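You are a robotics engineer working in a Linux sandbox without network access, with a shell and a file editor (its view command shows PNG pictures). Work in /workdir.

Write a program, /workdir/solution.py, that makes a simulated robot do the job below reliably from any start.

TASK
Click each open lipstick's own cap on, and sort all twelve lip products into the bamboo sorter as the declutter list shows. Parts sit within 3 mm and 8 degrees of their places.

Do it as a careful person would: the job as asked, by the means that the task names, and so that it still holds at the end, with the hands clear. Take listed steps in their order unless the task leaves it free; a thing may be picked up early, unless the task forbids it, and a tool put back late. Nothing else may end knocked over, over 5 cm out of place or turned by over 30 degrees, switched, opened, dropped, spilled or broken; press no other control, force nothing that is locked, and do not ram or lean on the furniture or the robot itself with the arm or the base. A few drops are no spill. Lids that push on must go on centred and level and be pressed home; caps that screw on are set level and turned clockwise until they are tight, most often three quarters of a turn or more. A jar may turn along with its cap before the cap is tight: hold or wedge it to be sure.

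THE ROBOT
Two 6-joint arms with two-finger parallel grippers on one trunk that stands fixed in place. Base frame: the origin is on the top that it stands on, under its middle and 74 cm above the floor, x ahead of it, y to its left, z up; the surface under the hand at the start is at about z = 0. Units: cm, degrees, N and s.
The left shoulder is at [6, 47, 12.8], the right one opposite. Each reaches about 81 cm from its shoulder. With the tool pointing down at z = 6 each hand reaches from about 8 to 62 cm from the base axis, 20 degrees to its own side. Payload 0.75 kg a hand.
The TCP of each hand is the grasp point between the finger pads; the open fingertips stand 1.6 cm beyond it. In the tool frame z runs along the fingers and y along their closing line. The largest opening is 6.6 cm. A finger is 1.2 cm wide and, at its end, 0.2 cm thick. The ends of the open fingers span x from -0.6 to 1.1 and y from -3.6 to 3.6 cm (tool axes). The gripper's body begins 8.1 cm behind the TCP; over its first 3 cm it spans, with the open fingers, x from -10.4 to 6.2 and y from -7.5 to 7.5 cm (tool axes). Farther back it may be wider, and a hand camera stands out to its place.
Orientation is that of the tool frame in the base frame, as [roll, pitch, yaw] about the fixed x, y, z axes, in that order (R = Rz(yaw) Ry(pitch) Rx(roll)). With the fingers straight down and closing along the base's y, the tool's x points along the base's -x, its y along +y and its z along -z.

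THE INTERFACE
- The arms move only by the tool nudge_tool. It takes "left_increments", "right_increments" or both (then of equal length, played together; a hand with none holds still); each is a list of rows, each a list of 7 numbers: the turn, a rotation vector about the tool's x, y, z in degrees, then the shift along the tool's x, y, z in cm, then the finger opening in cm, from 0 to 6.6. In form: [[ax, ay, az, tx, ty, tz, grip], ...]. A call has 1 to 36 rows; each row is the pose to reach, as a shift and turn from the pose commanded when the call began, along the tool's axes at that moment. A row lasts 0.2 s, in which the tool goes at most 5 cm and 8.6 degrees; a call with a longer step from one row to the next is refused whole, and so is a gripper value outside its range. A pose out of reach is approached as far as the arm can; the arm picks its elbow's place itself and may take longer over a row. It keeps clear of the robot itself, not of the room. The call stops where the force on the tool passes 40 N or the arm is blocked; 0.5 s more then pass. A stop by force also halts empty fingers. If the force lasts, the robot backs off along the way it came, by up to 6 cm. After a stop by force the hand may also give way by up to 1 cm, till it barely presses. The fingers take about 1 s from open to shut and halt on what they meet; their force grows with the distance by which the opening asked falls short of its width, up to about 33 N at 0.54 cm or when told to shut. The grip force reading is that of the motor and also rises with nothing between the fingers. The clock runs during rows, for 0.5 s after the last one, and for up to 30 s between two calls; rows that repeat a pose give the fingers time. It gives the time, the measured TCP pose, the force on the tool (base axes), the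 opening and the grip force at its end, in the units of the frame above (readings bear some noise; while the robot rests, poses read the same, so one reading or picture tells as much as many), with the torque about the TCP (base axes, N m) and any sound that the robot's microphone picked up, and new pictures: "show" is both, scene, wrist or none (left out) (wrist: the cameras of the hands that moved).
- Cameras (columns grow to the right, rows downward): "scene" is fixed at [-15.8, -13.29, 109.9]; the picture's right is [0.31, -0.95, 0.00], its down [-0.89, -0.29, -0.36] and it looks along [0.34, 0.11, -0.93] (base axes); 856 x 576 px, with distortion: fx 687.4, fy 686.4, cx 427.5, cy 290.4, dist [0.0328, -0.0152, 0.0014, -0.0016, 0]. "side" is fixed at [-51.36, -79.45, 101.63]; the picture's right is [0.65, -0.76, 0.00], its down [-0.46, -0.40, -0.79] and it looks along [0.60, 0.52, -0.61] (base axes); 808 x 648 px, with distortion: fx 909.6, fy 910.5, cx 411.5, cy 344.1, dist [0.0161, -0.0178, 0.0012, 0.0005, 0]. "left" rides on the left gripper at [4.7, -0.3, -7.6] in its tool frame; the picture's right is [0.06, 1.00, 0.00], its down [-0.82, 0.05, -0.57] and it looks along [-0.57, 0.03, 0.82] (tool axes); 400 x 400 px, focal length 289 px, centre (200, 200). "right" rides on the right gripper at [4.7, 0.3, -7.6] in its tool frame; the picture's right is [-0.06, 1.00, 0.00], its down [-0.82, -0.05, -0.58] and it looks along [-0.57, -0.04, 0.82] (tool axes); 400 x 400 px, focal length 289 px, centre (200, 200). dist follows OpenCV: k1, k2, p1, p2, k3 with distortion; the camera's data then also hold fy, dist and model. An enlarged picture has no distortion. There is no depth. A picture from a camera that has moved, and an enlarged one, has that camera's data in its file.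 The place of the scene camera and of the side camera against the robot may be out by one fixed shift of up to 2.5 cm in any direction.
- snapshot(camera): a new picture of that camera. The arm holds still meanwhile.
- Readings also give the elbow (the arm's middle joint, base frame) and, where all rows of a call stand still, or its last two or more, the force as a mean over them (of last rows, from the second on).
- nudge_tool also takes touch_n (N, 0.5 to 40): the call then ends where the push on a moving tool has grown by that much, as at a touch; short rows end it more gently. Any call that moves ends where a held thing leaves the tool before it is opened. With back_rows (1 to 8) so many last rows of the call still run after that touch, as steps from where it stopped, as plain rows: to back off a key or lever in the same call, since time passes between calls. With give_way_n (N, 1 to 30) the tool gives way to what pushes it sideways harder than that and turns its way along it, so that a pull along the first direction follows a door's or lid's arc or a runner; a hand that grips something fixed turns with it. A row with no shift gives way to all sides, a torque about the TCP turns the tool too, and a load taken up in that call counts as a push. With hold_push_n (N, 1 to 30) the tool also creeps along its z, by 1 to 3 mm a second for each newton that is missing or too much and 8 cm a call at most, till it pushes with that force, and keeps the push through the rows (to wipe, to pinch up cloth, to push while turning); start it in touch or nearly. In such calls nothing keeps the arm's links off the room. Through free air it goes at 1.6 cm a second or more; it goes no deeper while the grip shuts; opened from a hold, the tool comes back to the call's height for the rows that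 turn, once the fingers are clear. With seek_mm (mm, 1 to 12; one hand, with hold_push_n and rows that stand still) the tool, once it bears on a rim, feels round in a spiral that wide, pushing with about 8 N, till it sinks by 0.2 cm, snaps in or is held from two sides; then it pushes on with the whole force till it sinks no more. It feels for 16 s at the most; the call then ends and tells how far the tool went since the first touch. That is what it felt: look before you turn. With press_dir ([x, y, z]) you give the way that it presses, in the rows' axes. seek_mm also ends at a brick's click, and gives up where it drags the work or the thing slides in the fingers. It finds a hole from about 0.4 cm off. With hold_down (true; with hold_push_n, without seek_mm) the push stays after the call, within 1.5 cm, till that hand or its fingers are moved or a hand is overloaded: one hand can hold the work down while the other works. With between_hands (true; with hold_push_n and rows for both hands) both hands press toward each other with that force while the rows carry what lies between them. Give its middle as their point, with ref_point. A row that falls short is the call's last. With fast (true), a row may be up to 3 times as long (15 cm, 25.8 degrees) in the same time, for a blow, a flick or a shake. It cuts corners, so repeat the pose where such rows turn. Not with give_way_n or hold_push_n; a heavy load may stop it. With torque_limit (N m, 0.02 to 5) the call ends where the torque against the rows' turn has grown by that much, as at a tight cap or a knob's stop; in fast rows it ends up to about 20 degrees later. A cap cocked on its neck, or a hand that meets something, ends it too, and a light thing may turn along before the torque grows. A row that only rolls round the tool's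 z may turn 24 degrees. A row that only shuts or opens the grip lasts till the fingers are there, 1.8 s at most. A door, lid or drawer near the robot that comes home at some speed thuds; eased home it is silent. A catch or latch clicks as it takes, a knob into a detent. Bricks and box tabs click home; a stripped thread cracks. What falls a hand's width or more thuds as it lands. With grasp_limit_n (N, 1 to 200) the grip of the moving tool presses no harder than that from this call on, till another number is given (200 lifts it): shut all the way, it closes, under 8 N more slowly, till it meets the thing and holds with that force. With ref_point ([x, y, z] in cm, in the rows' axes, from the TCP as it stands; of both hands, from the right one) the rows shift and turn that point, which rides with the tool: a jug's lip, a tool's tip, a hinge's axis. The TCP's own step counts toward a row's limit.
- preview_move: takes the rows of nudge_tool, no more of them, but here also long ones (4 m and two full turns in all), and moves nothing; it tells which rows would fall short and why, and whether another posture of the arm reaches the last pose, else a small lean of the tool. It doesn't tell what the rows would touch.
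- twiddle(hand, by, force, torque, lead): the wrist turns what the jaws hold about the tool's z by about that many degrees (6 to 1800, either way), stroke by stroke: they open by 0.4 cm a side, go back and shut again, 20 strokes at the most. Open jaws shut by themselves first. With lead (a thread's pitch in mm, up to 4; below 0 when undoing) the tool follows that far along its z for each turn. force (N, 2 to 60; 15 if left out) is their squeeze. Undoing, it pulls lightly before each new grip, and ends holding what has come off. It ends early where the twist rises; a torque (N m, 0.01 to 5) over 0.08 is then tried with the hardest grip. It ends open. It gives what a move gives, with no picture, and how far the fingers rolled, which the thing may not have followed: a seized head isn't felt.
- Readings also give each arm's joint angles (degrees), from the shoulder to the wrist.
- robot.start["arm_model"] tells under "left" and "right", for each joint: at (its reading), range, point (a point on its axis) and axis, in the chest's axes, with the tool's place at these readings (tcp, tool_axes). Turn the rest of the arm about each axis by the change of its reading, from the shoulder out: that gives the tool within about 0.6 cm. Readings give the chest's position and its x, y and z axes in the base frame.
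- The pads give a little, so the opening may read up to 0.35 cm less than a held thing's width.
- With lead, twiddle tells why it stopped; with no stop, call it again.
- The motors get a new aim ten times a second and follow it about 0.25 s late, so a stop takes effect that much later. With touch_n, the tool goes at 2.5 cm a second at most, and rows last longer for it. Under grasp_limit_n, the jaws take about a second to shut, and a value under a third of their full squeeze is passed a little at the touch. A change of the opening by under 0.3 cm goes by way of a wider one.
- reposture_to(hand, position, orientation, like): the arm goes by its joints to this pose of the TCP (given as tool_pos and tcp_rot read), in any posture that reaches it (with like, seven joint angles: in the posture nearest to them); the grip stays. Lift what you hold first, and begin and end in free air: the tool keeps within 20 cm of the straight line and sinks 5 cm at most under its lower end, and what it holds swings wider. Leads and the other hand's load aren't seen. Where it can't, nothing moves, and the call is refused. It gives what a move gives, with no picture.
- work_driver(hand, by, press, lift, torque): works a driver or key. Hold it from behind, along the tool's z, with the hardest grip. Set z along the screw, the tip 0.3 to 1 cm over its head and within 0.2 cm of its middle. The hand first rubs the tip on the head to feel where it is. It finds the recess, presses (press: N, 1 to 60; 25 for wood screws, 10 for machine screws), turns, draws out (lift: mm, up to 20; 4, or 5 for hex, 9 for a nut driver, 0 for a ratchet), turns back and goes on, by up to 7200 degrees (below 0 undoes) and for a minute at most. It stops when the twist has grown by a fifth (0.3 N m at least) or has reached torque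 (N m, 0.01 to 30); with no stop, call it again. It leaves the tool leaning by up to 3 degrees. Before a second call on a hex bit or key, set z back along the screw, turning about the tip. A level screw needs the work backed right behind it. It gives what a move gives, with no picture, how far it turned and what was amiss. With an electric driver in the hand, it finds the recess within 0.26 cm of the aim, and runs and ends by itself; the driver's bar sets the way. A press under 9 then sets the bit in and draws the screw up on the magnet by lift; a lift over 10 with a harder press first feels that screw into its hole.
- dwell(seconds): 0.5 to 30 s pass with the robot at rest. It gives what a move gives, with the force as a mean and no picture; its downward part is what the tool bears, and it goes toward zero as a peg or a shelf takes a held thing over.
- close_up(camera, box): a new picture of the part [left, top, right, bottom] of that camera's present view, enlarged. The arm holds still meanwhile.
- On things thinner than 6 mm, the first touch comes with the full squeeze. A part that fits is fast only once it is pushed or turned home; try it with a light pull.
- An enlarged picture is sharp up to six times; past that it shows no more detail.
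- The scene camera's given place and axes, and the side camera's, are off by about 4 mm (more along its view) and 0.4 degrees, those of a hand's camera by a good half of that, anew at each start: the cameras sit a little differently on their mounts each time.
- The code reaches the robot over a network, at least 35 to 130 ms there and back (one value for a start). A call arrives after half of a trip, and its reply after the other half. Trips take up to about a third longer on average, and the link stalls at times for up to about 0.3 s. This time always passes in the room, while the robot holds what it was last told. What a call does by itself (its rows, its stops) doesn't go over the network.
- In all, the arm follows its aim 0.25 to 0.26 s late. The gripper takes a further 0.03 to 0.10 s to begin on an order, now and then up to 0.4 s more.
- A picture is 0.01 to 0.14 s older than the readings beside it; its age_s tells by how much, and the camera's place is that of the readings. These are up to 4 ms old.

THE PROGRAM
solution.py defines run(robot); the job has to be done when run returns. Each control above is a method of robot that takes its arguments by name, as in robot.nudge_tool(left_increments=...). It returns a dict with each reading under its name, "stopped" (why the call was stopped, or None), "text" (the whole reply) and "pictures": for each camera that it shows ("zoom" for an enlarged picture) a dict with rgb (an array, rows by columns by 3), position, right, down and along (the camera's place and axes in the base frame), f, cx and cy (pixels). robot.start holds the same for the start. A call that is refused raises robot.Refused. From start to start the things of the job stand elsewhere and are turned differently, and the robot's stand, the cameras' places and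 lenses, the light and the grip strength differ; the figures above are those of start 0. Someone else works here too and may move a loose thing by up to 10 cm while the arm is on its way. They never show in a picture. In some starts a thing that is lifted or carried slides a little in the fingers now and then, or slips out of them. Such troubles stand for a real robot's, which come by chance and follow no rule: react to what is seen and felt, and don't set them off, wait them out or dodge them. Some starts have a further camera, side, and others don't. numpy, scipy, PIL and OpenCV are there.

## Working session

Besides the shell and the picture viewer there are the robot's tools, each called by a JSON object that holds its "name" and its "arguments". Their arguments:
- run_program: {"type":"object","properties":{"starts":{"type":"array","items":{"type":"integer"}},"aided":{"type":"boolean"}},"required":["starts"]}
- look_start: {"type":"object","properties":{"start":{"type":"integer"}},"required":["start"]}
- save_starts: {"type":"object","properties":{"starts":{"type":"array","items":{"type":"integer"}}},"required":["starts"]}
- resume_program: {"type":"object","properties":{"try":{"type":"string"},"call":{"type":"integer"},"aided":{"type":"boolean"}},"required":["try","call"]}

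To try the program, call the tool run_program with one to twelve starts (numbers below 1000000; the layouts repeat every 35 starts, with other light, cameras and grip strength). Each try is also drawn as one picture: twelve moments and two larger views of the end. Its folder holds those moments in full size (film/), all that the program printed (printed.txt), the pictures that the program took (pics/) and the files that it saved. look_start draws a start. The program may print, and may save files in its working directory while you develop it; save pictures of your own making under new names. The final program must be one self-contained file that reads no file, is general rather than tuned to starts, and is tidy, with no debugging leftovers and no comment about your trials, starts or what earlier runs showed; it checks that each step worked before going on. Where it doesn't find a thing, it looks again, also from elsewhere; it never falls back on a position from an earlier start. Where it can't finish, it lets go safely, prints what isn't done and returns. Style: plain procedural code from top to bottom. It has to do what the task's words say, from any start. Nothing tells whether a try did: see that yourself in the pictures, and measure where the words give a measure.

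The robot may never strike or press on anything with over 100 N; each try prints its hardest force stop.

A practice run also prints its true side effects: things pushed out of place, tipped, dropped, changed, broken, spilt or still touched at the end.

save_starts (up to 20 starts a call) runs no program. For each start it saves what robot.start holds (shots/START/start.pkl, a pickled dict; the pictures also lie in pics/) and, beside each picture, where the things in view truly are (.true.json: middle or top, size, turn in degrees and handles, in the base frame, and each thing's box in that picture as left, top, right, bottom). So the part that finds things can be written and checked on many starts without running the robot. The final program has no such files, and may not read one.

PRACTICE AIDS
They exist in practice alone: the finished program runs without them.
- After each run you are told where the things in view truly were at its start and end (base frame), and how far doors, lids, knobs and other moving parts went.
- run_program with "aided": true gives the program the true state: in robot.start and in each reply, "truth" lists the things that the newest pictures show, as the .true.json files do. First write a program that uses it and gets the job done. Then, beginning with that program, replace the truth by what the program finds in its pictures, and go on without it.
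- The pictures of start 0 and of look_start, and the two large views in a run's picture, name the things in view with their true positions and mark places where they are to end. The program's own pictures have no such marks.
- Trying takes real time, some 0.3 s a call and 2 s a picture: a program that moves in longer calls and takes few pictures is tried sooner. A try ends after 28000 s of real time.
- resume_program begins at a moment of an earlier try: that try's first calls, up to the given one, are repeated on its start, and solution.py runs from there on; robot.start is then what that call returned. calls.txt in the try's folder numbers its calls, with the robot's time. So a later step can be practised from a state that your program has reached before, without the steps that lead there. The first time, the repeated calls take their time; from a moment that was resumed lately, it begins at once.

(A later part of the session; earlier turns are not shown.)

```bash
cd /workdir && cat src/80_job.py; cat exp.py; cat lg.sh sb.sh; cat mkfinal.py
```

```text
# ---------------------------------------------------------------------------
# The job
# ---------------------------------------------------------------------------

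CALIBRATION_VIEWS = ((-3, 14, 18, 80, 5), (-6, 11, 15, 35, 0), (1, 10, 15, 125, -5),  # place over the sorter, heading, tilt
                     (-2, 17, 14, 85, 25), (5, 24, 16, 105, 10), (-9, 13, 20, 10, 0), (-9, -2, 14, 60, 15))
RACK_VIEWS = ((10, (-4, 0, 17)), (-70, (-1, 4, 17)))
SEARCH_VIEWS = ((10, 24), (45, 24), (85, 24), (85, 40), (50, 42), (15, 42))  # bearing and reach from a shoulder


def begin(robot):
    pictures = robot.start['pictures']
    W.update(robot=robot, read={}, width={}, things=[], clicks=0, table_colours={}, permitted={}, opening=dict.fromkeys(SIDES, OPEN),
             held=dict.fromkeys(SIDES), sightings={side: [] for side in SIDES},
             calibration={side: np.zeros(len(CALIBRATION_SPREAD)) for side in SIDES})
    remember(robot.start)
    W['aim'] = dict(W['read'])
    W['mount'] = {side: inv(W['read'][side]) @ given_pose(pictures[side]) for side in SIDES}
    W['scene_pose'] = given_pose(pictures['scene'])
    W['lens'] = {camera: {'f': picture['f'], 'centre': np.array([picture['cx'], picture['cy']]),
                          'size': np.array(picture['rgb'].shape[1::-1])} for camera, picture in pictures.items()}


def table_view():
    return scene_view([[x, y, z] for x in (-4, 66) for y in (-60, 60) for z in (0, 7)], 16)


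def find_fixtures():
    """Finds the sorter, the rack, the tray, the list and the scene camera's true place."""
    view = scene_view()
    view['pose'], W['sorter'] = place_scene_camera(view, search_fixture(view, 'sorter')[0])
    W['scene_pose'] = view['pose']
    for name in ('rack', 'tray', 'list'):
        W[name] = search_fixture(view, name)[0]
    view = table_view()
    view['pose'], W['sorter'] = place_scene_camera(view, W['sorter'])
    W['scene_pose'], W['table'] = view['pose'], W['sorter']
    check_fixtures(view)
    note_colour_cast(view)


def check_fixtures(view):
    for name in FIXTURES:
        T, share = fit_fixture(view, name, W[name], 6)
        if share < 0.5:
            T, share = max((T, share + 0.1), search_fixture(view, name), key=lambda fit: fit[1])
        trace('fixture', name, share, T[:2, 3])
        if share < 0.35:
            raise Setback(f'the {name} cannot be seen')
        W[name] = T


def calibrate_arm(side):
    """Looks at the sorter and the rack from several postures, to learn where hand and camera truly are."""
    sign, found = 1 if side == 'left' else -1, 0
    views = [('sorter', tool_pose(carry(W['sorter'], [u, sign * v, z]), -sign * heading, tilt))
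             for u, v, z, heading, tilt in CALIBRATION_VIEWS]
    if side == 'left':
        views += [('rack', tool_pose(W['rack'][:3, 3] + shift, heading, 0)) for heading, shift in RACK_VIEWS]
    W['opening'][side] = 4.0
    for name, T in views:
        if strain(side, T) == np.inf or crowding(side, T, 4.0, ()) > 0:
            continue
        travel(side, T)
        view = hand_view(side)
        if found < 2:
            sight_fingers(view)
            view['pose'] = tool(side) @ camera_on_tool(side)
        found += sight_fixture(view, name, 4 if found else 11)
        note_colour_cast(dict(view, pose=tool(side) @ camera_on_tool(side)))
    trace('calibration', side, found, W['calibration'][side])
    park(side)
    if found < 3:
        raise Setback(f'the {side} hand does not see the sorter')


def missing():
    return [thing for thing in W['things'] if not known(thing)]


def search_with_hands():
    """Looks for missing things with the hands' cameras, from above all parts of the table; first where they last were."""
    places = [thing['last_place'] for thing in missing() if thing['last_place'] is not None]

    def remoteness(T):
        return min((norm(T[:2, 3] - place[:2]) for place in places), default=0)

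    views = {side: sorted((search_pose(side, *view) for view in SEARCH_VIEWS), key=remoteness) for side in SIDES}
    for side in sorted(SIDES, key=lambda side: remoteness(views[side][0])):
        for T in views[side]:
            if missing() and strain(side, T) < np.inf and crowding(side, T, OPEN, ()) < np.inf:
                park(other_side(side))
                W['opening'][side] = 0 if W['held'][side] else OPEN
                travel(side, T)
                find_things(look_at(side), missing())
                trace('found', side, T[:2, 3])


def search_pose(side, bearing, reach):
    bearing *= -1 if side == 'left' else 1
    return tool_pose(tucked(side, bearing, reach, 21)[:3, 3], bearing, -12)


def survey():
    """Checks that everything is where it is thought to be, and finds what is not."""
    for side in SIDES:
        park(side)
    view = table_view()
    check_fixtures(view)
    prepare_search(view)
    nearby = np.array([[x, y, 0] for x in (-0.2, 0, 0.2) for y in (-0.2, 0, 0.2)])
    for thing in W['things']:
        if thing['pose'] is not None:
            thing['score'] = likeness(view, thing, thing['pose'], nearby).max()
            if thing['score'] < 0.8 * FAINT:
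                lose(thing)
    trace('checked', view)
    if missing():
        find_things(view, missing())
        trace('found', 'scene')
        search_with_hands()


def regroup():
    """After a setback: makes sure of what each hand holds."""
    for side in SIDES:
        anchor(side)
        if W['held'][side] and not gripping(side):
            W['held'][side] = None
        if W['held'][side]:
            lift(side, max(0.5, TRAVEL_HEIGHT - carry(tool(side), loaded_hand(side))[:, 2].min()))
            try:
                sight_held(side)
            except Setback:
                put_away(side)
        else:
            set_opening(side, max(W['opening'][side], W['width'][side] + 0.6))


def set_up():
    """Gets the arms out of view, finds the fixtures, calibrates the arms and reads the list. Tells whether that worked."""
    for attempt in range(3):
        try:
            for side in SIDES:
                anchor(side)
                swing(side, [shifted(parked(side), -3 * attempt * UP)])
            find_fixtures()
            for side in SIDES:
                calibrate_arm(side)
            read_list()
            return True
        except (Setback, W['robot'].Refused) as setback:
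            print('Setback:', setback)
    return False


def doubt_the_rest():
    """Forgets where the things are that no step is found for, as they may be mistaken. Tells whether there were any."""
    doubtful = [thing for thing in W['things'] if thing['pose'] is not None and not is_sorted(thing) and not thing['refuted']]
    for thing in doubtful:
        forget(thing)
    return bool(doubtful)


def work():
    """Takes step after step, till a fresh look at the table shows nothing more that can be done."""
    upset, surveyed = True, False
    for _ in range(80):
        try:
            if upset:
                regroup()
                survey()
                upset, surveyed = False, True
            trace('step')
            place, lipstick, thing = choose_step()
            if thing:
                surveyed = False
                do_step(place, lipstick, thing)
            elif surveyed and not doubt_the_rest():
                return
            else:
                upset = True
        except (Setback, W['robot'].Refused) as setback:
            print('Setback:', setback)
            trace('setback', setback)
            upset = True


def finish():
    """Lets go of anything still held, draws both hands back and tells what is not done."""
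    for side in SIDES:
        try:
            if W['held'][side]:
                put_away(side)
            park(side)
        except (Setback, W['robot'].Refused) as setback:
            print(f'The {side} hand is not clear:', setback)
    undone = [thing for thing in W['things'] if 'cap' not in thing['shape'] and not is_sorted(thing)]
    for thing in undone:
        print('Not done:', thing['name'], 'is not', 'sorted' if thing['shape'] == thing['kind'] else 'capped and not sorted')
    if not undone:
        print('All six caps are on and all twelve products are in the sorter.')


def run(robot):
    begin(robot)
    if not set_up():
        print('Not done: nothing is capped or sorted, because the table could not be made out.')
        return
    work()
    finish()
from lib import *
import lib, pickle, time, os
np.set_printoptions(linewidth=220,suppress=True,precision=2)
os.makedirs('d',exist_ok=True);LOG=open('log.txt','w');T0=time.time();N=[0,0];LAST={}
NAMES={('slim',0):'wine',('slim',1):'sand',('slim',2):'tangerine',('wide',0):'toffee',('wide',1):'magenta',('wide',2):'grape',('pot',0):'lemon',('pot',1):'blueberry',('pot',2):'lime',('gloss',0):'aqua',('gloss',1):'ruby',('gloss',2):'amber'}
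def short(t): return NAMES[t['kind'],t['section']]+'C'*('cap' in t['shape'])
def by(n): return next(t for t in W['things'] if short(t)==n)
def log(*a): print(f'[{N[1]}|{time.time()-T0:.0f}]',*[f'{x:.2f}' if isinstance(x,(float,np.floating)) else x for x in a],file=LOG,flush=True)
def keep(v,name): pickle.dump({k:x for k,x in v.items() if k not in('log','gradients','tones','field','busy','spots')},open(name+'.pkl','wb'))
def picture(name,view,pts):
    im=view['rgb'].copy();im[view['hidden']]=im[view['hidden']]//2+[60,0,60]
    for u in project(view,pts):
        if np.abs(u).max()<9000: cv2.circle(im,(int((u[0]+.5)*16),int((u[1]+.5)*16)),11,(0,255,255),-1,cv2.LINE_AA,4)
    cv2.putText(im,f'{N[1]} {name}',(3,14),0,.5,(255,255,0));cv2.imwrite(f'd/{N[1]:04d}.jpg',im[:,:,::-1]);keep(view,f'd/{N[1]:04d}')
def trace(what,*a):
    if what in('locate','held','borne'):
        t,view,T,score,share=a;view['T']=T;view['thing']={k:x for k,x in t.items() if k!='cap'};picture(f'{what} {short(t)} {score:.2f} {share:.2f}',view,outline_of(t['shape'],T,view['pose'][:3,3],.15)[:,:3])
        log(what,short(t),score,share,*((T[:3,3],'' if upright(T) else 'lying') if what=='borne' else (T[:3,3],'moved',T[:3,3]-t['pose'][:3,3]) if what=='locate' else ('change',untwist(pose(np.eye(3),-GRIP)@inv(view['tool'])@T@inv(t['in_hand'])@pose(np.eye(3),GRIP)))))
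    elif what=='hollow': picture('hollow',a[0],a[1][:,:3]);log(what,*a[2:])
    elif what=='plan':
        t,cost,side,hold,start,place=a;log('== plan',short(t),cost,side,*(() if hold is None else ('tilt',np.arctan2(hold[0,2],-hold[2,2])/DEG,'heading',azimuth(-start[:,0]),start[:3,3])),'->',place[:3,3])
    elif what in('found','checked'):
        if what=='checked': cv2.imwrite(f'd/survey{N[1]:04d}.jpg',a[0]['rgb'][:,:,::-1]);keep(a[0],f'd/survey{N[1]:04d}');a=()
        log(what,*a,*[f"{short(t)}:{t.get('score',0)*100:.0f}"+('held' if holder(t) else 'NONE' if t['pose'] is None else '' if upright(t['pose']) else 'L') for t in W['things'] if t.get('score',0)<.6 or t['pose'] is None or not upright(t['pose'])])
    elif what=='rather':
        if a[1]>.45: log(what,*a)
    elif what=='hue':
        if a[1]<.05: log(what,*a)
    elif what=='step': save(f's{N[1]}')
    else: log(what,*a)
lib.trace=trace
_call=lib.call
def call(name,**k):
    N[1]+=1;r=_call(name,**k);LAST.clear();LAST.update(r)
    if r.get('stopped') or r.get('heard'): log('!!',name,r.get('stopped'),r.get('heard'))
    return r
lib.call=call
def save(name='W'): pickle.dump((N[1],{k:v for k,v in W.items() if k!='robot'}),open(name+'.pkl','wb'))
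def resume(robot,path):
    N[1],w=pickle.load(open('/workdir/runs/'+path,'rb'));W.update(w);W['robot']=robot;remember(robot.start)
    for s in SIDES: W['calibration'][s]=np.r_[W['calibration'][s],0,0][:23]
    W.setdefault('scene_pose',W.get('room_pose',{}).get('scene'));W.setdefault('table',W['sorter']);W.setdefault('clicks',0);W.setdefault('permitted',{})
    for t in W['things']:
        for k,v in dict(tried=[],setbacks=0,fumbles=0,cleared=False,misses=0,last_place=None).items(): t.setdefault(k,v)
def setup(robot):
    begin(robot);v=find_fixtures();read_list(v);find_things(v,W['things'])
    log(*[f"{short(t)}:{t.get('score',0):.2f}" for t in W['things']])
    for s in SIDES: calibrate_arm(s)
    save()
JL=open('joints.txt','w');_play=lib.play
def play(side,aims,**k):
    try: return _play(side,aims,**k)
    finally: print(N[1],side,sys._getframe(1).f_code.co_name,LAST.get('time_s'),*np.round(np.r_[inverse(side,W['aim'][side])/DEG,joints(side)/DEG,LAST.get(side+'_contact_force',[0,0,0]),W['width'][side]],2),file=JL,flush=True)
import sys
lib.play=play
class Enough(Exception): pass
def limit(seconds=1e9,setbacks=99):
    old=lib.trace;n=[0]
    def t(what,*a):
        old(what,*a);n[0]+=what=='setback'
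        if what=='step' and (time.time()-T0>seconds or n[0]>=setbacks): raise Enough
    lib.trace=t
#!/bin/bash
# lg.sh RUN START FROM TO : log lines
awk -F'[][|]' -v a=$3 -v b=$4 '$2>=a && $2<=b' runs/$(printf %03d $1)_start$2/log.txt | grep -v "fixture\|checked\|found" | cut -c1-150
#!/bin/bash
# sb.sh RUN START [before] [after]: log context of setbacks
grep -v "fixture\|rather\|calibration" runs/$(printf %03d $1)_start$2/log.txt | cut -c1-135 | grep -B${3:-6} -A${4:-3} setback
import ast,re,subprocess,sys
subprocess.run('./build.sh');src=open('lib.py').read()
src=src.replace("def trace(*words):\n    pass\n\n\n",'')
src=''.join(l for l in src.splitlines(True) if not re.match(r'\s*trace\(',l))
assert 'trace(' not in src.replace('np.trace(','')
head='''"""Caps six lipsticks and sorts twelve lip products into the bamboo sorter, as the declutter list shows.

The scene camera finds the fixtures, the list's colours and the things. Each arm is calibrated against the
sorter with its own camera, which then guides every grip and every placing. A step that does not work out
raises a Setback, after which the table is looked at anew and the work goes on from what is seen.
"""
'''
open('final.py','w').write(head+src)
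tree=ast.parse(src)
names=[n.id for n in ast.walk(tree) if isinstance(n,ast.Name) and isinstance(n.ctx,ast.Load)]
for n in tree.body:
    for d in ([n.name] if isinstance(n,(ast.FunctionDef,ast.ClassDef)) else [x.id for t in n.targets for x in ast.walk(t) if isinstance(x,ast.Name)] if isinstance(n,ast.Assign) else []):
        if d not in names and d!='run': print('unused',d)
    if isinstance(n,ast.FunctionDef):
        loads={x.id for x in ast.walk(n) if isinstance(x,ast.Name) and isinstance(x.ctx,ast.Load)}
        for x in ast.walk(n):
            v=x.id if isinstance(x,ast.Name) and isinstance(x.ctx,ast.Store) else x.arg if isinstance(x,ast.arg) else None
            if v and v!='_' and v not in loads: print('unused local',n.name,v)
import builtins
defined={x.id for x in ast.walk(tree) if isinstance(x,ast.Name) and isinstance(x.ctx,ast.Store)}|{x.name for x in ast.walk(tree) if isinstance(x,(ast.FunctionDef,ast.ClassDef,ast.ExceptHandler))}|{x.arg for x in ast.walk(tree) if isinstance(x,ast.arg)}|{(a.asname or a.name) for x in ast.walk(tree) if isinstance(x,(ast.Import,ast.ImportFrom)) for a in x.names}|set(dir(builtins))
print('undefined',set(names)-defined,'lines',src.count('\n'),'long',sum(len(l)>130 for l in src.splitlines()))
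```

```bash
cd /workdir && cat src/10_geometry.py src/20_motion.py src/30_vision.py
```

```text
import functools
import itertools

import cv2
import numpy as np
from scipy.optimize import least_squares
from scipy.spatial.transform import Rotation

# ---------------------------------------------------------------------------
# Geometry and kinematics
# ---------------------------------------------------------------------------

DEG = np.pi / 180
UP = np.array([0.0, 0.0, 1.0])
CORNERS = np.array(list(itertools.product((-1, 1), repeat=3)))
SIDES = ('left', 'right')
SHOULDER = {'left': np.array([6.0, 47.0, 12.8]), 'right': np.array([6.0, -47.0, 12.8])}
UPPER_ARM, UPPER_ARM_BEND, FOREARM, HAND = np.hypot(6, 30), np.arctan2(6, 30), 30.0, 20.0
FLANGE = np.array([[0, 0, 1], [0, 1, 0], [-1, 0, 0.0]])
OPEN = 6.6
inv = np.linalg.inv
norm = np.linalg.norm

W = {}  # all that is known of the robot and the table during a run


def other_side(side):
    return SIDES[side == 'left']


def rx(a):
    return np.array([[1, 0, 0], [0, np.cos(a), -np.sin(a)], [0, np.sin(a), np.cos(a)]])


def ry(a):
    return np.array([[np.cos(a), 0, np.sin(a)], [0, 1, 0], [-np.sin(a), 0, np.cos(a)]])


def rz(a):
    return np.array([[np.cos(a), -np.sin(a), 0], [np.sin(a), np.cos(a), 0], [0, 0, 1]])


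def unit(v):
    return v / (norm(v, axis=-1, keepdims=True) + 1e-12)


def azimuth(v):
    return np.arctan2(v[1], v[0]) / DEG


def pose(turn, place):
    T = np.eye(4)
    T[:3, :3], T[:3, 3] = turn, place
    return T


def flat(x, y, yaw, z=0.0):
    return pose(rz(yaw * DEG), [x, y, z])


def twist(x):
    """Pose from a rotation vector in degrees and a shift."""
    return pose(cv2.Rodrigues(np.asarray(x[:3], float) * DEG)[0], x[3:6])


def untwist(T):
    return np.r_[Rotation.from_matrix(T[:3, :3]).as_rotvec(degrees=True), T[:3, 3]]


def shifted(T, shift):
    return pose(T[:3, :3], T[:3, 3] + shift)


def carry(T, points):
    return np.asarray(points) @ T[:3, :3].T + T[:3, 3]


def tool_pose(place, heading, tilt):
    """Fingers down, leaning by tilt toward the heading; the hand camera looks that way too."""
    return pose(rz(heading * DEG) @ ry(-tilt * DEG) @ np.diag([-1.0, 1, -1]), place)


def arm_points(side, q):
    """Elbow, wrist and the forearm's axes."""
    upper = rz(q[0]) @ ry(q[1])
    elbow = SHOULDER[side] + upper @ [6, 0, 30]
    fore = upper @ ry(q[2] - np.pi / 2)
    return elbow, elbow + FOREARM * fore[:, 0], fore


def forward(side, q):
    _, wrist, fore = arm_points(side, q)
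    turn = fore @ rx(q[3]) @ ry(q[4]) @ rx(q[5])
    return pose(turn @ FLANGE, wrist + HAND * turn[:, 0])


def inverse(side, T):
    """Joint angles, elbow up and wrist unflipped; a stretched arm if T is too far away."""
    turn = T[:3, :3] @ FLANGE.T
    wrist = T[:3, 3] - HAND * turn[:, 0] - SHOULDER[side]
    waist, radius, span = np.arctan2(wrist[1], wrist[0]), np.hypot(*wrist[:2]), norm(wrist)
    cosine = (span ** 2 + UPPER_ARM ** 2 - FOREARM ** 2) / (2 * span * UPPER_ARM)
    upper = np.arctan2(wrist[2], radius) + np.arccos(min(cosine, 1))
    fore = np.arctan2(wrist[2] - UPPER_ARM * np.sin(upper), radius - UPPER_ARM * np.cos(upper))
    shoulder = np.pi / 2 - upper - UPPER_ARM_BEND
    M = (rz(waist) @ ry(-fore)).T @ turn
    return np.array([waist, shoulder, np.pi / 2 - shoulder - fore, np.arctan2(M[1, 0], -M[2, 0]),
                     np.arccos(np.clip(M[0, 0], -1, 1)), np.arctan2(M[0, 1], M[0, 2])])


def gravity_load(q):
    """The weight's moment about each joint, in units of about its largest value."""
    elbow = (ry(q[1]) @ [6, 0, 30])[0]
    fore = ry(q[1] + q[2] - np.pi / 2)
    rolled = fore @ rx(q[3])
    hand = (rolled @ ry(q[4]))[:, 0]
    moment = np.array([-hand[1], hand[0], 0])
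    outer = 1.35 * FOREARM * fore[0, 0] + 8 * hand[0]
    return np.array([0, (2.1 * elbow + outer) / 70, outer / 40, moment @ fore[:, 0], moment @ rolled[:, 1], 0])


def joint_error(q, calibration):
    """True joint angles less the ones read: zero offsets and bending under weight."""
    return (calibration[:6] + calibration[6:12] * gravity_load(q)) * DEG


def foot_error(side, calibration):
    """How the arm's foot is tilted and shifted against the table."""
    foot = flat(*SHOULDER[side][:2], 0)
    return foot @ twist([*calibration[21:], 0, *calibration[18:21]]) @ inv(foot)


def true_pose(side, read, calibration=None):
    q = inverse(side, read)
    calibration = W['calibration'][side] if calibration is None else calibration
    return foot_error(side, calibration) @ forward(side, q + joint_error(q, calibration)) @ inv(forward(side, q)) @ read


def joints_for(side, T):
    """The joint readings at which the tool truly is at T."""
    q = inverse(side, inv(foot_error(side, W['calibration'][side])) @ T)
    return q - joint_error(q, W['calibration'][side])


# ---------------------------------------------------------------------------
# Moving
# ---------------------------------------------------------------------------

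class Setback(Exception):
    """A step did not work out."""


def call(name, **arguments):
    """Calls the robot and keeps the readings of its reply."""
    reply = remember(getattr(W['robot'], name)(**arguments))
    W['clicks'] += any(sound in str(reply.get('heard')) for sound in ('snap', 'click'))
    return reply


def remember(reply):
    for side in SIDES:
        if side + '_tool_pos' in reply:
            turn = Rotation.from_euler('xyz', reply[side + '_tcp_rot'], degrees=True).as_matrix()
            W['read'][side] = pose(turn, reply[side + '_tool_pos'])
            W['width'][side] = reply[side + '_gripper_width']
    return reply


def tool(side):
    return true_pose(side, W['read'][side])


def joints(side):
    return inverse(side, W['read'][side])


def sag(q):
    """How far the joints hang below their command."""
    return (gravity_load(q) * [0, 0.72, 0, 0.5, 0.5, 0] + [0, 0, 0.05, 0, 0, 0]) * DEG


def friction(q):
    """How far the joints trail behind their command."""
    return np.array([0.17, 0.1 + 0.6 * abs(gravity_load(q)[1]), 0.45, 0.2, 0.3, 0.3]) * DEG


def downward(side, q):
    """The way that each joint turns as the tool goes down; the waist, which does not turn, counts as going left."""
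    return np.r_[1, np.where(inverse(side, shifted(forward(side, q), -UP)) >= q, 1, -1)[1:]]


def play(side, aims, step=4.5, hold=1, **options):
    """Commands the tool through these poses, as the arm reads them, and returns the last reply."""
    path, last = [], W['aim'][side]
    for aim in aims:
        change = untwist(inv(last) @ aim)
        count = int(np.ceil(max(norm(change[:3]) / 7.5, norm(change[3:]) / step, 1e-6)))
        path += [last @ twist(change * (i + 1) / count) for i in range(count)]
        last = aim
    path += [last] * hold
    for first in range(0, len(path), 36):
        part = path[first:first + 36]
        rows = [[*untwist(inv(W['aim'][side]) @ T).tolist(), W['opening'][side]] for T in part]
        reply = call('nudge_tool', **{side + '_increments': rows}, **options)
        W['aim'][side] = part[-1]
        behind = untwist(inv(W['read'][side]) @ part[-1])
        if reply['stopped']:
            W['aim'].update(W['read'])
            raise Setback(reply['stopped'])
        if norm(behind[:3]) > 7 or norm(behind[3:]) > 4.5:
            anchor(side)
            raise Setback(f'the {side} arm did not follow')
    return reply


def anchor(side):
    """Makes the commanded pose known, by ordering the arm to stay where it is."""
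    q = joints(side)
    aim = forward(side, q - sag(q))
    angles = Rotation.from_matrix(aim[:3, :3]).as_euler('xyz', degrees=True)
    try:
        call('reposture_to', hand=side, position=aim[:3, 3].tolist(), orientation=angles.tolist())
    except W['robot'].Refused:
        aim = W['read'][side]
    W['aim'][side] = aim


def set_opening(side, opening, **options):
    W['opening'][side] = float(np.clip(opening, 0, OPEN))
    return play(side, [W['aim'][side]], **options)


def straight(start, end, step=1.5):
    """Poses along a straight line, without the first."""
    change = untwist(inv(start) @ end)
    count = int(np.ceil(max(norm(change[:3]) / 5, norm(change[3:]) / step, 1e-6)))
    return [start @ twist(change * (i + 1) / count) for i in range(count)]


def joint_path(side, stations):
    """Joint readings, one to a row, that lead the tool from where it is through these true poses."""
    path = [joints(side)]
    for T in stations:
        start, change = path[-1], joints_for(side, T) - path[-1]
        count = int(np.ceil(max((np.abs(change) / DEG / [3, 3, 4, 6, 6, 6.5]).max(), 1e-6)))
        path += [start + change * (i + 1) / count for i in range(count)]


def swing(side, stations):
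    """Goes through true tool poses, with the command leading by the joints' sag and friction."""
    path = joint_path(side, stations)
    lead = inverse(side, W['aim'][side]) - path[0]
    direction, aims = np.clip((lead + sag(path[0])) / friction(path[0]), -1, 1), []
    for last, q in zip(path, path[1:]):
        direction = np.clip(direction + (q - last) / (0.08 * DEG), -1, 1)
        aims.append(forward(side, q - sag(q) + friction(q) * direction))
    return play(side, aims)


def lift(side, height):
    swing(side, [within_reach(side, T) for T in straight(tool(side), shifted(tool(side), height * UP), 0.8)])


def offset_from(side, point, goal):
    """From a point that rides on the tool to its goal."""
    return goal - carry(tool(side), point)


def sink(side, point, goal, depth):
    """One step down, which also leans back toward the goal if the point has drifted."""
    aside = offset_from(side, point, goal) * [1, 1, 0]
    shift = unit(aside) * np.clip(0.7 * (norm(aside) - 0.08), 0, 0.15) - depth * UP
    return play(side, [shifted(W['aim'][side], shift)], step=0.6, hold=0)


def close_in(side, point, goal, tolerance):
    """Brings a point that rides on the tool to the goal. Tells whether it got within about the tolerance.

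    The joints stick when they reverse. So every try backs off and comes in from above along the same
    line, without turning the tool, which leaves them all ready to go on straight down.
    """
    q = joints(side)
    run_up = arm_points(side, q - downward(side, q) * (2 * friction(q) + 0.35 * DEG))[1] - arm_points(side, q)[1]
    for attempt in range(7):
        offset = offset_from(side, point, goal)
        if attempt and norm(offset[:2]) < tolerance * (1 + 0.15 * (attempt - 1)) and abs(offset[2]) < 0.25:
            return True
        aim = shifted(W['aim'][side], offset * (1 if norm(offset) > 0.2 else 0.7))
        play(side, [shifted(aim, share * run_up) for share in (1, 0.9, 0.45, 0.17, 0.05, 0)], hold=0)
    return norm(offset_from(side, point, goal)[:2]) < 0.25


# ---------------------------------------------------------------------------
# Pictures and the fitting of outlines to them
# ---------------------------------------------------------------------------

def given_pose(picture):
    axes = np.c_[picture['right'], picture['down'], picture['along']]
    return pose(Rotation.from_matrix(axes).as_matrix(), picture['position'])


def make_view(rgb, camera_pose, f, cx, cy):
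    """A pinhole picture. 'log' is its logarithm, in which shade is only an offset."""
    return {'rgb': rgb, 'log': np.log(rgb.astype(np.float32) + 6), 'pose': camera_pose, 'f': f,
            'centre': np.array([cx - 0.5, cy - 0.5]), 'hidden': np.zeros(rgb.shape[:2], bool),
            'scale': f * max(-camera_pose[2, 2], 0.3) / camera_pose[2, 3]}  # about so many pixels per cm on the table


def project(view, points):
    local = (points - view['pose'][:3, 3]) @ view['pose'][:3, :3]
    return view['f'] * local[..., :2] / np.maximum(local[..., 2:], 0.1) + view['centre']


def sight_line(view, pixel):
    xy = (np.asarray(pixel) - view['centre']) / view['f']
    return np.concatenate([xy, np.ones_like(xy[..., :1])], -1) @ view['pose'][:3, :3].T


def at_height(view, pixel, z):
    line = sight_line(view, pixel)
    return view['pose'][:3, 3] + line * (z - view['pose'][2, 3]) / line[..., 2:]


def pixels_per_cm(view, point):
    return view['f'] / max((point - view['pose'][:3, 3]) @ view['pose'][:3, 2], 1.0)


def sample(image, pixels):
    """Bilinear lookup, zero outside of the image; the last axis holds the channels."""
    count = pixels.size // 2
    padded = np.zeros((count // 1024 + 1, 1024, 2), np.float32)
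    padded.reshape(-1, 2)[:count] = pixels.reshape(-1, 2)
    values = cv2.remap(image, padded, None, cv2.INTER_LINEAR)
    values = values.reshape(padded.size // 2, -1)
    return values[:count].reshape(*pixels.shape[:-1], values.shape[1])


def in_sight(view, pixels):
    height, width = view['hidden'].shape
    column = np.clip(pixels[..., 0], 0, width - 1).astype(int)
    row = np.clip(pixels[..., 1], 0, height - 1).astype(int)
    return ((pixels > 2) & (pixels < [width - 3, height - 3])).all(-1) & ~view['hidden'][row, column]


def paint(image, pixels, value):
    cv2.fillConvexPoly(image, cv2.convexHull(np.clip(pixels, -9000, 9000).astype(np.int32)), value)


def gradients(view):
    if 'gradients' not in view:
        smooth = cv2.GaussianBlur(view['log'], (0, 0), 0.9)
        view['gradients'] = [cv2.Sobel(smooth, cv2.CV_32F, dx, 1 - dx, scale=1 / 8) for dx in (1, 0)]
    return view['gradients']


def edge_field(view, blur):
    """Edge directions as doubled angles, with a strength that saturates, spread over blur pixels."""
    gx, gy = gradients(view)
    field = np.dstack([(gx * gx - gy * gy).sum(2), (2 * gx * gy).sum(2)])
    field /= norm(field, axis=2, keepdims=True) + 0.035 ** 2
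    field[view['hidden']] = 0
    return cv2.GaussianBlur(field, (0, 0), blur) * max(1.0, 0.7 * blur)


def drawn(view, outline):
    """Pixels and unit normals of an outline, given as rows of a point and its tangent."""
    pixels = project(view, outline[..., :3])
    along = unit(project(view, outline[..., :3] + 0.01 * outline[..., 3:6]) - pixels)
    return pixels, np.stack([along[..., 1], -along[..., 0]], -1)


def edge_support(field, pixels, normals):
    seen = sample(field, pixels)
    nx, ny = normals[..., 0], normals[..., 1]
    return seen[..., 0] * (nx * nx - ny * ny) + seen[..., 1] * 2 * nx * ny


def slide_onto_edges(view, outline, span):
    """The shift across the line of sight, of up to span, that brings the outline onto the most edges."""
    scale = pixels_per_cm(view, outline[:, :3].mean(0))
    blur = max(1.5, span * scale / 16)
    steps = np.arange(-16, 17) * span / 16
    shifts = np.stack(np.meshgrid(steps, steps), -1).reshape(-1, 2)
    pixels, normals = drawn(view, outline[::1 + len(outline) // 250])
    support = edge_support(edge_field(view, blur), pixels + scale * shifts[:, None], normals).mean(1)
    return view['pose'][:3, :2] @ shifts[(support * (1 - 0.15 * (norm(shifts, axis=1) / span) ** 2)).argmax()]


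def fit_edges(view, draw, spread, reaches):
    """Moves the outline draw(x) onto the nearest edges, from x = 0 with a prior of that spread.

    Returns x, the share of the visible outline that lies on an edge, the number of visible
    points and the information matrix of x.
    """
    gx, gy = gradients(view)
    x, prior = np.zeros(len(spread)), np.diag(1 / np.asarray(spread, float) ** 2)
    for reach in reaches:
        pixels, normals = draw(x)
        seen = in_sight(view, pixels)
        if seen.sum() < 8:
            return x, 0.0, 0, prior
        pixels, normals = pixels[seen], normals[seen]
        slope = np.stack([((draw(x + 1e-3 * step)[0][seen] - pixels) * normals).sum(1) * 1e3
                          for step in np.eye(len(x))], 1)
        steps = np.linspace(-reach, reach, 33)
        probes = pixels[:, None] + steps[:, None] * normals[:, None]
        dx, dy, nx, ny = sample(gx, probes), sample(gy, probes), normals[:, None, :1], normals[:, None, 1:]
        across = norm(dx * nx + dy * ny, axis=2) - 0.7 * norm(dx * ny - dy * nx, axis=2)
        across *= in_sight(view, probes)
        peaks = np.zeros_like(across)
        peaks[:, 1:-1] = across[:, 1:-1] * (across[:, 1:-1] >= np.maximum(across[:, :-2], across[:, 2:]))
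        best = (np.sqrt(np.maximum(peaks, 0)) * np.exp(-(steps / reach) ** 2)).argmax(1)
        offset, strength = steps[best], np.clip(peaks[np.arange(len(best)), best] / 0.04, 0, 1)
        change = np.zeros(len(x))
        for scale in (1.0, 0.5, 0.3, 0.25, 0.25):
            weight = strength / (1 + ((offset - slope @ change) / (scale * reach)) ** 2)
            information = slope.T @ (weight[:, None] * slope) + prior
            change = np.linalg.solve(information, slope.T @ (weight * offset) - prior @ x)
        x = x + change
    on_edge = (np.abs(offset - slope @ change) < 0.5 * reaches[-1]) & (strength > 0.3)
    return x, on_edge.mean(), len(offset), information


def circle(centre, radius, count):
    angle = np.linspace(0, 2 * np.pi, count, endpoint=False)
    c, s, zero = np.cos(angle), np.sin(angle), np.zeros(count)
    return np.c_[centre + radius * np.c_[c, s, zero], -s, c, zero]


def segment(a, b, step):
    a, b = np.asarray(a, float), np.asarray(b, float)
    count = max(2, int(norm(b - a) / step))
    return np.c_[a + np.outer((np.arange(count) + 0.5) / count, b - a), np.tile(unit(b - a), (count, 1))]


def rectangle(centre, half_x, half_y, step):
    corners = np.asarray(centre) + np.array([[1, -1, 0], [1, 1, 0], [-1, 1, 0], [-1, -1, 0]]) * [half_x, half_y, 0]
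    return np.vstack([segment(corners[i - 1], corners[i], step) for i in range(4)])


def placed(T, outline):
    return np.c_[carry(T, outline[:, :3]), outline[:, 3:6] @ T[:3, :3].T]
```

```bash
cd /workdir && cat src/40_fixtures.py src/45_shapes.py src/50_calibration.py
```

```text
# ---------------------------------------------------------------------------
# The sorter, the rack, the tray and the list
# ---------------------------------------------------------------------------

SORTER_TOP, RACK_TOP, RACK_FLOOR, TRAY_RIM, TRAY_FLOOR = 3.0, 2.2, 0.7, 1.4, 0.4
FOOTPRINT = {'sorter': (8.2, 19.5), 'rack': (7.5, 9.0), 'tray': (8.9, 9.9)}  # half sizes
TABLE = np.array([[-2, -1.3], [39, 59]])  # its middle and half size, from the sorter
SECTION_NAMES = ('KEEP', 'MAYBE', 'GIVE AWAY')
PRODUCT_NAMES = {'slim': 'slim lipstick', 'wide': 'wide lipstick', 'pot': 'balm pot', 'gloss': 'gloss'}
SECTIONS = (12.8, 0.0, -12.8)  # along the sorter's y
HOLLOW_FLOOR = {'slim': 0.8, 'wide': 0.8, 'pot': 2.1, 'gloss': 2.35}
HOLLOWS = {'slim': (5.6, 3.0), 'wide': (5.6, -3.0), 'pot': (0.7, 0.0), 'gloss': (-3.8, 0.0)}
MOUTH = {'slim': 0.82, 'wide': 1.12, 'pot': 1.97}
RACK_HOLES = [((u, v), 'slim' if size == 's' else 'wide')
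              for u, row in ((5.2, 'swsw'), (0, 'wssw'), (-5.2, 'swws'))
              for v, size in zip((6.9, 2.3, -2.3, -6.9), row)]
SHEET = pose(ry(-60 * DEG), [0, 0, 0])  # x up the sheet, y to its left, from the middle of its foot
SHEET_CORNERS = CORNERS * [15.1, 21.2, 0] + [14.85, 0, 0]
COLUMNS = (13.7, 0.0, -13.7)
ICONS = {'slim': (20.8, 4.05, (0.7, 0.25)), 'wide': (15.3, 4.05, (0.6, 0.5)),  # a coloured patch: up, left, half size
         'pot': (9.45, 4.05, (0.3, 1.0)), 'gloss': (3.65, 4.9, (0.25, 0.7))}


def sorter_outline(step):
    parts = [rectangle([0, 0, SORTER_TOP], 8.2, 19.5, 2 * step)]
    for middle in SECTIONS:
        for kind, radius in MOUTH.items():
            u, v = HOLLOWS[kind]
            parts.append(circle([u, middle + v, SORTER_TOP], radius, int(10 * radius / step)))
        parts.append(rectangle([HOLLOWS['gloss'][0], middle, SORTER_TOP], 1.0, 4.8, step))
        parts.append(rectangle([-6.68, middle, SORTER_TOP], 1.09, 5.92, step))
    for v in (6.5, 6.3, -6.3, -6.5):
        parts.append(segment([8, v, SORTER_TOP], [-8, v, SORTER_TOP], step))
    return np.vstack(parts)


def rack_outline(step):
    holes = [circle([u, v, RACK_TOP], MOUTH[kind], int(10 * MOUTH[kind] / step)) for (u, v), kind in RACK_HOLES]
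    return np.vstack(holes + [rectangle([0, 0, RACK_TOP], 7.5, 9.0, step)])


def tray_outline(step):
    return rectangle([0, 0, TRAY_RIM], 8.9, 9.9, step / 2)


def list_outline(step):
    parts = [rectangle([14.85, 0, 0], 14.85, 21, step)]
    for middle in COLUMNS:
        parts += [rectangle([13.3, middle, 0], 12.6, 6.5, step),
                  segment([22.7, middle - 6.5, 0], [22.7, middle + 6.5, 0], step),
                  rectangle([19.7, middle + 4.05, 0], 2.35, 0.55, step / 2),
                  rectangle([14.3, middle + 4.05, 0], 2.1, 0.87, step / 2),
                  rectangle([9.4, middle + 4.05, 0], 0.72, 1.55, step / 2),
                  rectangle([3.65, middle + 4.05, 0], 0.6, 2.2, step / 2)]
    return placed(SHEET, np.vstack(parts))


def base_plate_outline(eye):
    """The outer edges of the arms' octagonal base plates, as seen from the eye."""
    parts = []
    for side, angle in itertools.product(SIDES, range(-135, 136, 45)):
        out, along = rz(angle * DEG)[:, 0], rz(angle * DEG)[:, 1]
        middle = SHOULDER[side] * [1, 1, 0] + 10.2 * out
        middle[2] = 0 if (eye - middle) @ out > 0 else 0.85
        parts.append(segment(middle - 3.8 * along, middle + 3.8 * along, 0.4))
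    return np.vstack(parts)


FIXTURES = {  # outline, and the stretch of x, y and yaw in which to search
    'sorter': (sorter_outline, (18, 48), (-14, 18), (-30, 30)),
    'rack': (rack_outline, (20, 50), (20, 52), (-180, 180)),
    'tray': (tray_outline, (18, 52), (-46, -14), (-90, 90)),
    'list': (list_outline, (34, 62), (-18, 16), (-24, 24)),
}


def search_fixture(view, name):
    """The fixture's pose on the table, and the share of its outline that the picture bears out."""
    outline, xs, ys, yaws = FIXTURES[name]
    grid = np.stack(np.meshgrid(np.arange(*xs, 0.5), np.arange(*ys, 0.5), 0), -1).reshape(-1, 1, 3)
    middle = grid.mean((0, 1))
    scale = pixels_per_cm(view, middle)
    field, coarse, found = edge_field(view, 0.25 * scale), outline(2.0), []
    camera = view['pose'][:3, :3]
    local_grid = (grid @ camera).astype(np.float32)
    for yaw in np.arange(*yaws, 3.0 if name == 'rack' else 2.0):
        turned = placed(flat(0, 0, yaw), coarse)
        normals = drawn(view, placed(pose(np.eye(3), middle), turned))[1].astype(np.float32)
        local = local_grid + ((turned[:, :3] - view['pose'][:3, 3]) @ camera).astype(np.float32)
        pixels = np.stack([local[..., i] / local[..., 2] * float(view['f']) + float(view['centre'][i])
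                           for i in (0, 1)], -1)
        scores = edge_support(field, pixels, normals).mean(1)
        found.append((scores.max(), *grid[scores.argmax(), 0, :2], yaw))
    fits = [fit_fixture(view, name, flat(*start[1:]), 0.6 * scale) for start in sorted(found)[-4:]]
    return max(fits, key=lambda fit: fit[1])


def fit_fixture(view, name, start, reach):
    outline = FIXTURES[name][0](0.5)

    def moved(x):
        return start @ flat(*x)

    x, share, count, _ = fit_edges(view, lambda x: drawn(view, placed(moved(x), outline)), [2, 2, 5],
                                   np.geomspace(max(reach, 2.5), 2.5, 5))
    return moved(x), share * min(1, count / (0.5 * len(outline)))


def fit_camera(view, outline, spread, reach):
    """The camera's pose from a known outline, with the share on edges, count and information."""
    def draw(x):
        return drawn(dict(view, pose=view['pose'] @ twist(x)), outline)

    x, share, count, information = fit_edges(view, draw, spread, np.geomspace(reach, 2, 6))
    return view['pose'] @ twist(x), share, count, information


# ---------------------------------------------------------------------------
# The shapes of the things
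# ---------------------------------------------------------------------------

# Round things from the foot up: height, radius, and whether the stretch above has the thing's colour.
PROFILES = {
    'open slim': [(0, 0.695, 1), (4.22, 0.695, 0), (4.4, 0.695, 0), (4.4, 0.52, 0),
                  (7.38, 0.52, 0), (7.38, 0.47, 1), (8.03, 0.27, 1)],
    'open wide': [(0, 0.985, 1), (3.17, 0.985, 0), (3.35, 0.985, 0), (3.35, 0.765, 0),
                  (6.0, 0.765, 0), (6.0, 0.72, 1), (6.55, 0.45, 1)],
    'slim cap': [(0, 0.695, 1), (4.13, 0.695, 1)],
    'wide cap': [(0, 0.99, 1), (3.72, 0.99, 1)],
    'slim': [(0, 0.695, 1), (4.25, 0.695, 0), (4.55, 0.695, 1), (8.7, 0.695, 1)],
    'wide': [(0, 0.985, 1), (3.25, 0.985, 0), (3.55, 0.99, 1), (7.3, 0.99, 1)],
    'pot': [(0, 1.815, 0), (1.15, 1.815, 1), (2.22, 1.81, 1)],
}
GLOSS = np.array([4.56, 0.82, 0.82])  # half of its size; it lies along x, cap first
HEIGHT = {'open slim': 8.3, 'open wide': 6.8, 'slim cap': 4.2, 'wide cap': 3.8,
          'slim': 8.8, 'wide': 7.4, 'pot': 2.4, 'gloss': 1.7}
MARK = {'slim cap': 0.35, 'wide cap': 0.35, 'slim': 4.83, 'wide': 3.25}  # the height of a line that tells the ends apart
CAP_SEAT = {'open slim': 4.58, 'open wide': 3.6}


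def radius(shape):
    return GLOSS[1] if shape == 'gloss' else PROFILES[shape][0][1]


def middle(shape, T):
    return carry(T, UP * HEIGHT[shape] / 2)


def bounds(shape, T, margin=0.0):
    """The corners of a box round the thing."""
    half = np.array([GLOSS[0] if shape == 'gloss' else radius(shape), radius(shape), HEIGHT[shape] / 2])
    return carry(T, CORNERS * (half + margin) + UP * half[2])


def overshoot(*excesses):
    """The signed distance from a box or cylinder, given how far points exceed each of its limits."""
    outside = np.sqrt(sum(np.maximum(excess, 0) ** 2 for excess in excesses))
    return outside + np.minimum(functools.reduce(np.maximum, excesses), 0)


def box_distance(points, half):
    return overshoot(*(np.abs(points[..., i]) - half[i] for i in range(3)))


def distance(shape, points):
    """From points in the thing's frame to its surface; below zero inside."""
    if shape == 'gloss':
        return box_distance(points - UP * GLOSS[2], GLOSS)
    heights, radii, _ = zip(*PROFILES[shape])
    x, y, z = np.moveaxis(points, -1, 0)
    return overshoot(np.sqrt(x * x + y * y) - np.interp(z, heights, radii), np.abs(z - heights[-1] / 2) - heights[-1] / 2)


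def round_edges(profile, eye, step):
    parts = [circle([0, 0, z], r, int(6.3 * r / step) + 4) for z, r, _ in profile]
    for (z0, r0, _), (z1, r1, _) in zip(profile, profile[1:]):
        cosine = (r0 + (r1 - r0) / max(z1 - z0, 1e-6) * (eye[2] - z0)) / norm(eye[:2])
        if z1 - z0 > 0.3 and abs(cosine) < 0.98:
            for sign in (1, -1):
                out = rz(azimuth(eye) * DEG + sign * np.arccos(cosine))[:, 0]
                parts.append(segment(r0 * out + z0 * UP, r1 * out + z1 * UP, step))
    return np.vstack(parts)


def gloss_edges(step):
    corners = CORNERS * GLOSS + UP * GLOSS[2]
    joint = corners[4:] * [0, 1, 1] + [1.25, 0, 0]
    return np.vstack([segment(a, b, step if a[0] == b[0] else 2 * step) for group in (corners, joint)
                      for a, b in itertools.combinations(group, 2) if (a != b).sum() == 1])


def outline_of(shape, T, eye, step):
    """The edges of a thing at T that the eye sees, less those that are sunk in a hollow."""
    local_eye = carry(inv(T), eye)
    edges = gloss_edges(step) if shape == 'gloss' else round_edges(PROFILES[shape], local_eye, step)
    rays = edges[:, None, :3] + unit(local_eye - edges[:, None, :3]) * np.geomspace(0.08, 10, 24)[:, None]
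    edges = edges[distance(shape, rays).min(1) > -0.012]
    if shape == 'gloss':  # the liquid shows through its clear body
        edges = np.vstack([edges, rectangle([-1.62, 0, 1.48], 2.65, 0.67, 1.5 * step)])
    edges = placed(T, edges)
    return edges[edges[:, 2] > ground(T[:3, 3]) - 0.3] if sunk(T) else edges


def patches_of(shape, T, eye):
    """Points that the eye should see in the thing's colour, and points on or round it that it should not."""
    centre, local_eye = UP * HEIGHT[shape] / 2, carry(inv(T), eye)
    size = norm(bounds(shape, np.eye(4))[0] - centre) + 0.6
    across = np.linalg.svd((centre - local_eye)[None])[2][1:]
    steps = np.arange(-size, size, 0.33)
    plane = centre + np.stack(np.meshgrid(steps, steps), -1).reshape(-1, 2) @ across
    plane = plane[distance(shape, plane[:, None] + unit(plane - local_eye)[:, None] * steps[::3, None]).min(1) < 0.8]
    rays = plane[:, None] + unit(plane - local_eye)[:, None] * np.arange(-size, size, 0.2)[:, None]
    gaps = distance(shape, rays)
    least, each = gaps.min(1), np.arange(len(rays))
    points = rays[each, np.where(least < 0, (gaps < 0).argmax(1), gaps.argmin(1))]
    profile = PROFILES.get(shape, [(0, 0, 1)])
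    stretch = np.maximum(np.searchsorted([ring[0] for ring in profile], points[:, 2]) - 1, 0)
    coloured = np.array([ring[2] for ring in profile], bool)[stretch]
    points = carry(T, points)
    shown = points[:, 2] > (ground(T[:3, 3]) if sunk(T) else -9)
    inside = shown & (least < -0.1)
    return points[inside & coloured], points[inside & ~coloured | shown & (least > 0.15) & (least < 0.5)]


def ground(points):
    """The height of the table, or of the fixture that stands there."""
    height = np.zeros(np.shape(points)[:-1])
    for name, top in (('tray', TRAY_FLOOR), ('rack', RACK_TOP), ('sorter', SORTER_TOP)):
        over = (np.abs(carry(inv(W[name]), points)[..., :2]) < FOOTPRINT[name]).all(-1)
        height = np.where(over, top, height)
    return height


def sunk(T):
    return upright(T) and T[2, 3] < ground(T[:3, 3]) - 0.45


def upright(T):
    return T[2, 2] > 0.8


# ---------------------------------------------------------------------------
# Cameras and their calibration
# ---------------------------------------------------------------------------

CALIBRATION_SPREAD = np.array([1.5, 1.5, 1.5, 2.5, 2.5, 1.5,  # joint offsets
                               0.01, 0.7, 0.7, 0.5, 0.7, 0.01,  # bending
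                               0.25, 0.25, 0.25, 0.2, 0.2, 0.2,  # the camera on its mount
                               0.2, 0.2, 0.03, 0.5, 0.5])  # the foot's shift and tilt


def camera_on_tool(side, calibration=None):
    return W['mount'][side] @ twist((W['calibration'][side] if calibration is None else calibration)[12:18])


def hand_view(side, around=None):
    """A picture from the hand's camera, enlarged to the given points if there are any."""
    if around is None:
        picture = call('snapshot', camera=side)['pictures'][side]
    else:
        pixels = project({'pose': tool(side) @ camera_on_tool(side), **W['lens'][side]}, np.asarray(around)).clip(0, 400)
        size = np.clip(np.ptp(pixels, axis=0).max(), 67, 400)
        corner = np.clip((pixels.min(0) + pixels.max(0) - size) / 2, 0, 400 - size)
        picture = call('close_up', camera=side, box=[int(v) for v in (*corner, *(corner + size))])['pictures']['zoom']
    W['read'][side] = given_pose(picture) @ inv(W['mount'][side])
    view = make_view(picture['rgb'], tool(side) @ camera_on_tool(side), picture['f'], picture['cx'], picture['cy'])
    view.update(camera=side, read=W['read'][side], tool=tool(side))
    if around is not None:
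        view['scale'] = pixels_per_cm(view, np.mean(around, 0))
    for sign, (near, far) in itertools.product((1, -1), ((1.65, -1), (-1, -4.5))):
        finger = np.vstack([finger_section(z, W['width'][side]) for z in (near, far)]) * [1, sign, 1]
        hide(view, carry(view['tool'], finger))
    return view


def hide(view, points):
    """Marks the part of the picture that a body with these corners covers."""
    paint(view['hidden'].view(np.uint8), project(view, points), 1)


def scene_view(around=None, detail=34):
    """A picture from the scene camera. Round given points it is pieced together at detail pixels per cm."""
    lens = {'pose': W['scene_pose'], **W['lens']['scene']}
    size = lens['size']
    if around is None:
        picture = call('close_up', camera='scene', box=[0, 0, *size.tolist()])['pictures']['zoom']
        return dict(make_view(picture['rgb'], lens['pose'], picture['f'], picture['cx'], picture['cy']), camera='scene')
    pixels = np.clip(project(lens, np.asarray(around, float)), 0, size)
    low, high = pixels.min(0), pixels.max(0)
    zoom = np.clip(detail / pixels_per_cm(lens, np.mean(around, 0)), 1, 6)
    counts = np.maximum(1, np.ceil((high - low) * zoom / size - 0.15)).astype(int)
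    cell = (high - low) / counts
    f, centre = lens['f'] * zoom, (lens['centre'] - low) * zoom
    rgb = np.zeros((*np.ceil((high - low) * zoom).astype(int)[::-1], 3), np.uint8)
    covered = np.zeros(rgb.shape[:2], bool)
    for index in itertools.product(*map(range, counts)):
        box = np.clip([low + cell * index - 5, low + cell * (np.array(index) + 1) + 5], 0, size)
        picture = call('close_up', camera='scene', box=box.round().astype(int).ravel().tolist())['pictures']['zoom']
        k = f / picture['f']
        affine = np.c_[k * np.eye(2), centre - 0.5 - k * (np.array([picture['cx'], picture['cy']]) - 0.5)]
        inside = cv2.warpAffine(np.full(picture['rgb'].shape[:2], 255, np.uint8), affine, rgb.shape[1::-1]) == 255
        rgb[inside] = cv2.warpAffine(picture['rgb'], affine, rgb.shape[1::-1], flags=cv2.INTER_CUBIC,
                                     borderMode=cv2.BORDER_REPLICATE)[inside]
        covered |= inside
    return dict(make_view(rgb, lens['pose'], f, *centre), camera='scene', hidden=~covered)


def place_scene_camera(view, sorter):
    """Fits the scene camera to the base plates and the sorter together; returns the poses of camera and sorter."""
    plates, outline = base_plate_outline(view['pose'][:3, 3]), sorter_outline(0.5)
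    scale = pixels_per_cm(view, sorter[:3, 3])
    steps = np.arange(-3.5, 3.6, 0.25)
    shifts = np.stack(np.meshgrid(steps, steps, 0), -1).reshape(-1, 1, 3)
    support = edge_support(edge_field(view, 0.2 * scale), project(view, plates[:, :3] - shifts), drawn(view, plates)[1])
    shift = shifts[support.mean(1).argmax(), 0]
    camera, sorter = shifted(view['pose'], shift), shifted(sorter, shift)

    def draw(x):
        return drawn(dict(view, pose=camera @ twist(x[:6])), np.vstack([plates, placed(sorter @ flat(*x[6:]), outline)]))

    x = fit_edges(view, draw, [0.4] * 3 + [2] * 6, np.geomspace(max(0.9 * scale, 3), 2, 8))[0]
    return camera @ twist(x[:6]), sorter @ flat(*x[6:])


def find_hand_camera(view, outline, span):
    """Searches turns of the camera of up to span degrees for the outline, then fits its pose."""
    field, sparse = edge_field(view, 2.5), outline[::3]
    angles = np.arange(-span, span + 0.1, 0.7)
    turns = Rotation.from_rotvec([[a, b, 0] for a in angles for b in angles], degrees=True).as_matrix()
    found = []
    for roll, nearer in itertools.product(np.linspace(-span, span, 7) * 0.6, np.linspace(-span, span, 3) / 8):
        camera = view['pose'] @ twist([0, 0, roll, 0, 0, nearer])
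        pixels, normals = drawn(dict(view, pose=camera), sparse)
        near = (np.abs(pixels - 200) < 260).all(1)
        local = carry(inv(camera), sparse[near, :3]) @ turns
        pixels = view['f'] * local[..., :2] / local[..., 2:] + view['centre']
        scores = edge_support(field, pixels, normals[near]).sum(1)
        found.append((scores.max(), camera @ pose(turns[scores.argmax()], 0)))
    starts = sorted(found, key=lambda item: item[0])[-2:]
    gradients(view)
    fits = [fit_camera(dict(view, pose=start), outline, [5, 5, 5, 3, 3, 3], 7) for _, start in starts]
    return max(fits, key=lambda fit: fit[1] * fit[2])


def finger_outline(opening):
    """The fingers' edges that stand out against the table, in the tool's frame."""
    tip, corner = np.array([-0.14, opening / 2, 1.6]), np.array([0.83, opening / 2, 1.6])
    edges = np.vstack([segment(tip, corner, 0.04), segment(tip, tip + [-1.31, 0.36, -3.6], 0.1),
                       segment(corner + [0, 0.2, 0], corner + [0.53, 1.33, -2.6], 0.1)])
    return np.vstack([edges, edges * [1, -1, 1, 1, -1, 1]])


def add_sighting(side, read, camera, information):
    """Notes where a hand's camera was found: in the room at these readings or, without any, on the tool."""
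    noise = inv(information) + np.diag([0.15, 0.15, 0.1, 0.04, 0.04, 0.04]) ** 2
    W['sightings'][side].append((read, camera, np.linalg.cholesky(inv(noise)).T))

    def residuals(calibration):
        out = [calibration / CALIBRATION_SPREAD]
        for read, camera, weight in W['sightings'][side]:
            carrier = np.eye(4) if read is None else true_pose(side, read, calibration)
            out.append(weight @ untwist(inv(camera) @ carrier @ camera_on_tool(side, calibration)))
        return np.concatenate(out)

    W['calibration'][side] = least_squares(residuals, W['calibration'][side], loss='soft_l1', f_scale=2.5, max_nfev=6).x


def sight_fingers(view):
    side, outline = view['camera'], finger_outline(W['width'][view['camera']])
    view = dict(view, pose=camera_on_tool(side), hidden=np.zeros_like(view['hidden']))
    view['pose'] = shifted(view['pose'], -slide_onto_edges(view, outline, 0.6))
    camera, share, _, information = fit_camera(view, outline, [0.4, 0.4, 0.4, 0.3, 0.3, 0.3], 8)
    if share > 0.5:
        add_sighting(side, None, camera, information / 4)


def sight_fixture(view, name, span):
    """Adds what a hand's picture shows of a fixture to the calibration. Tells whether it was found."""
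    camera, share, count, information = find_hand_camera(view, placed(W[name], FIXTURES[name][0](0.4)), span)
    found = share > 0.55 and count > 120
    if found:
        add_sighting(view['camera'], view['read'], camera, information / (1 if name == 'sorter' else 4))
    return found
```

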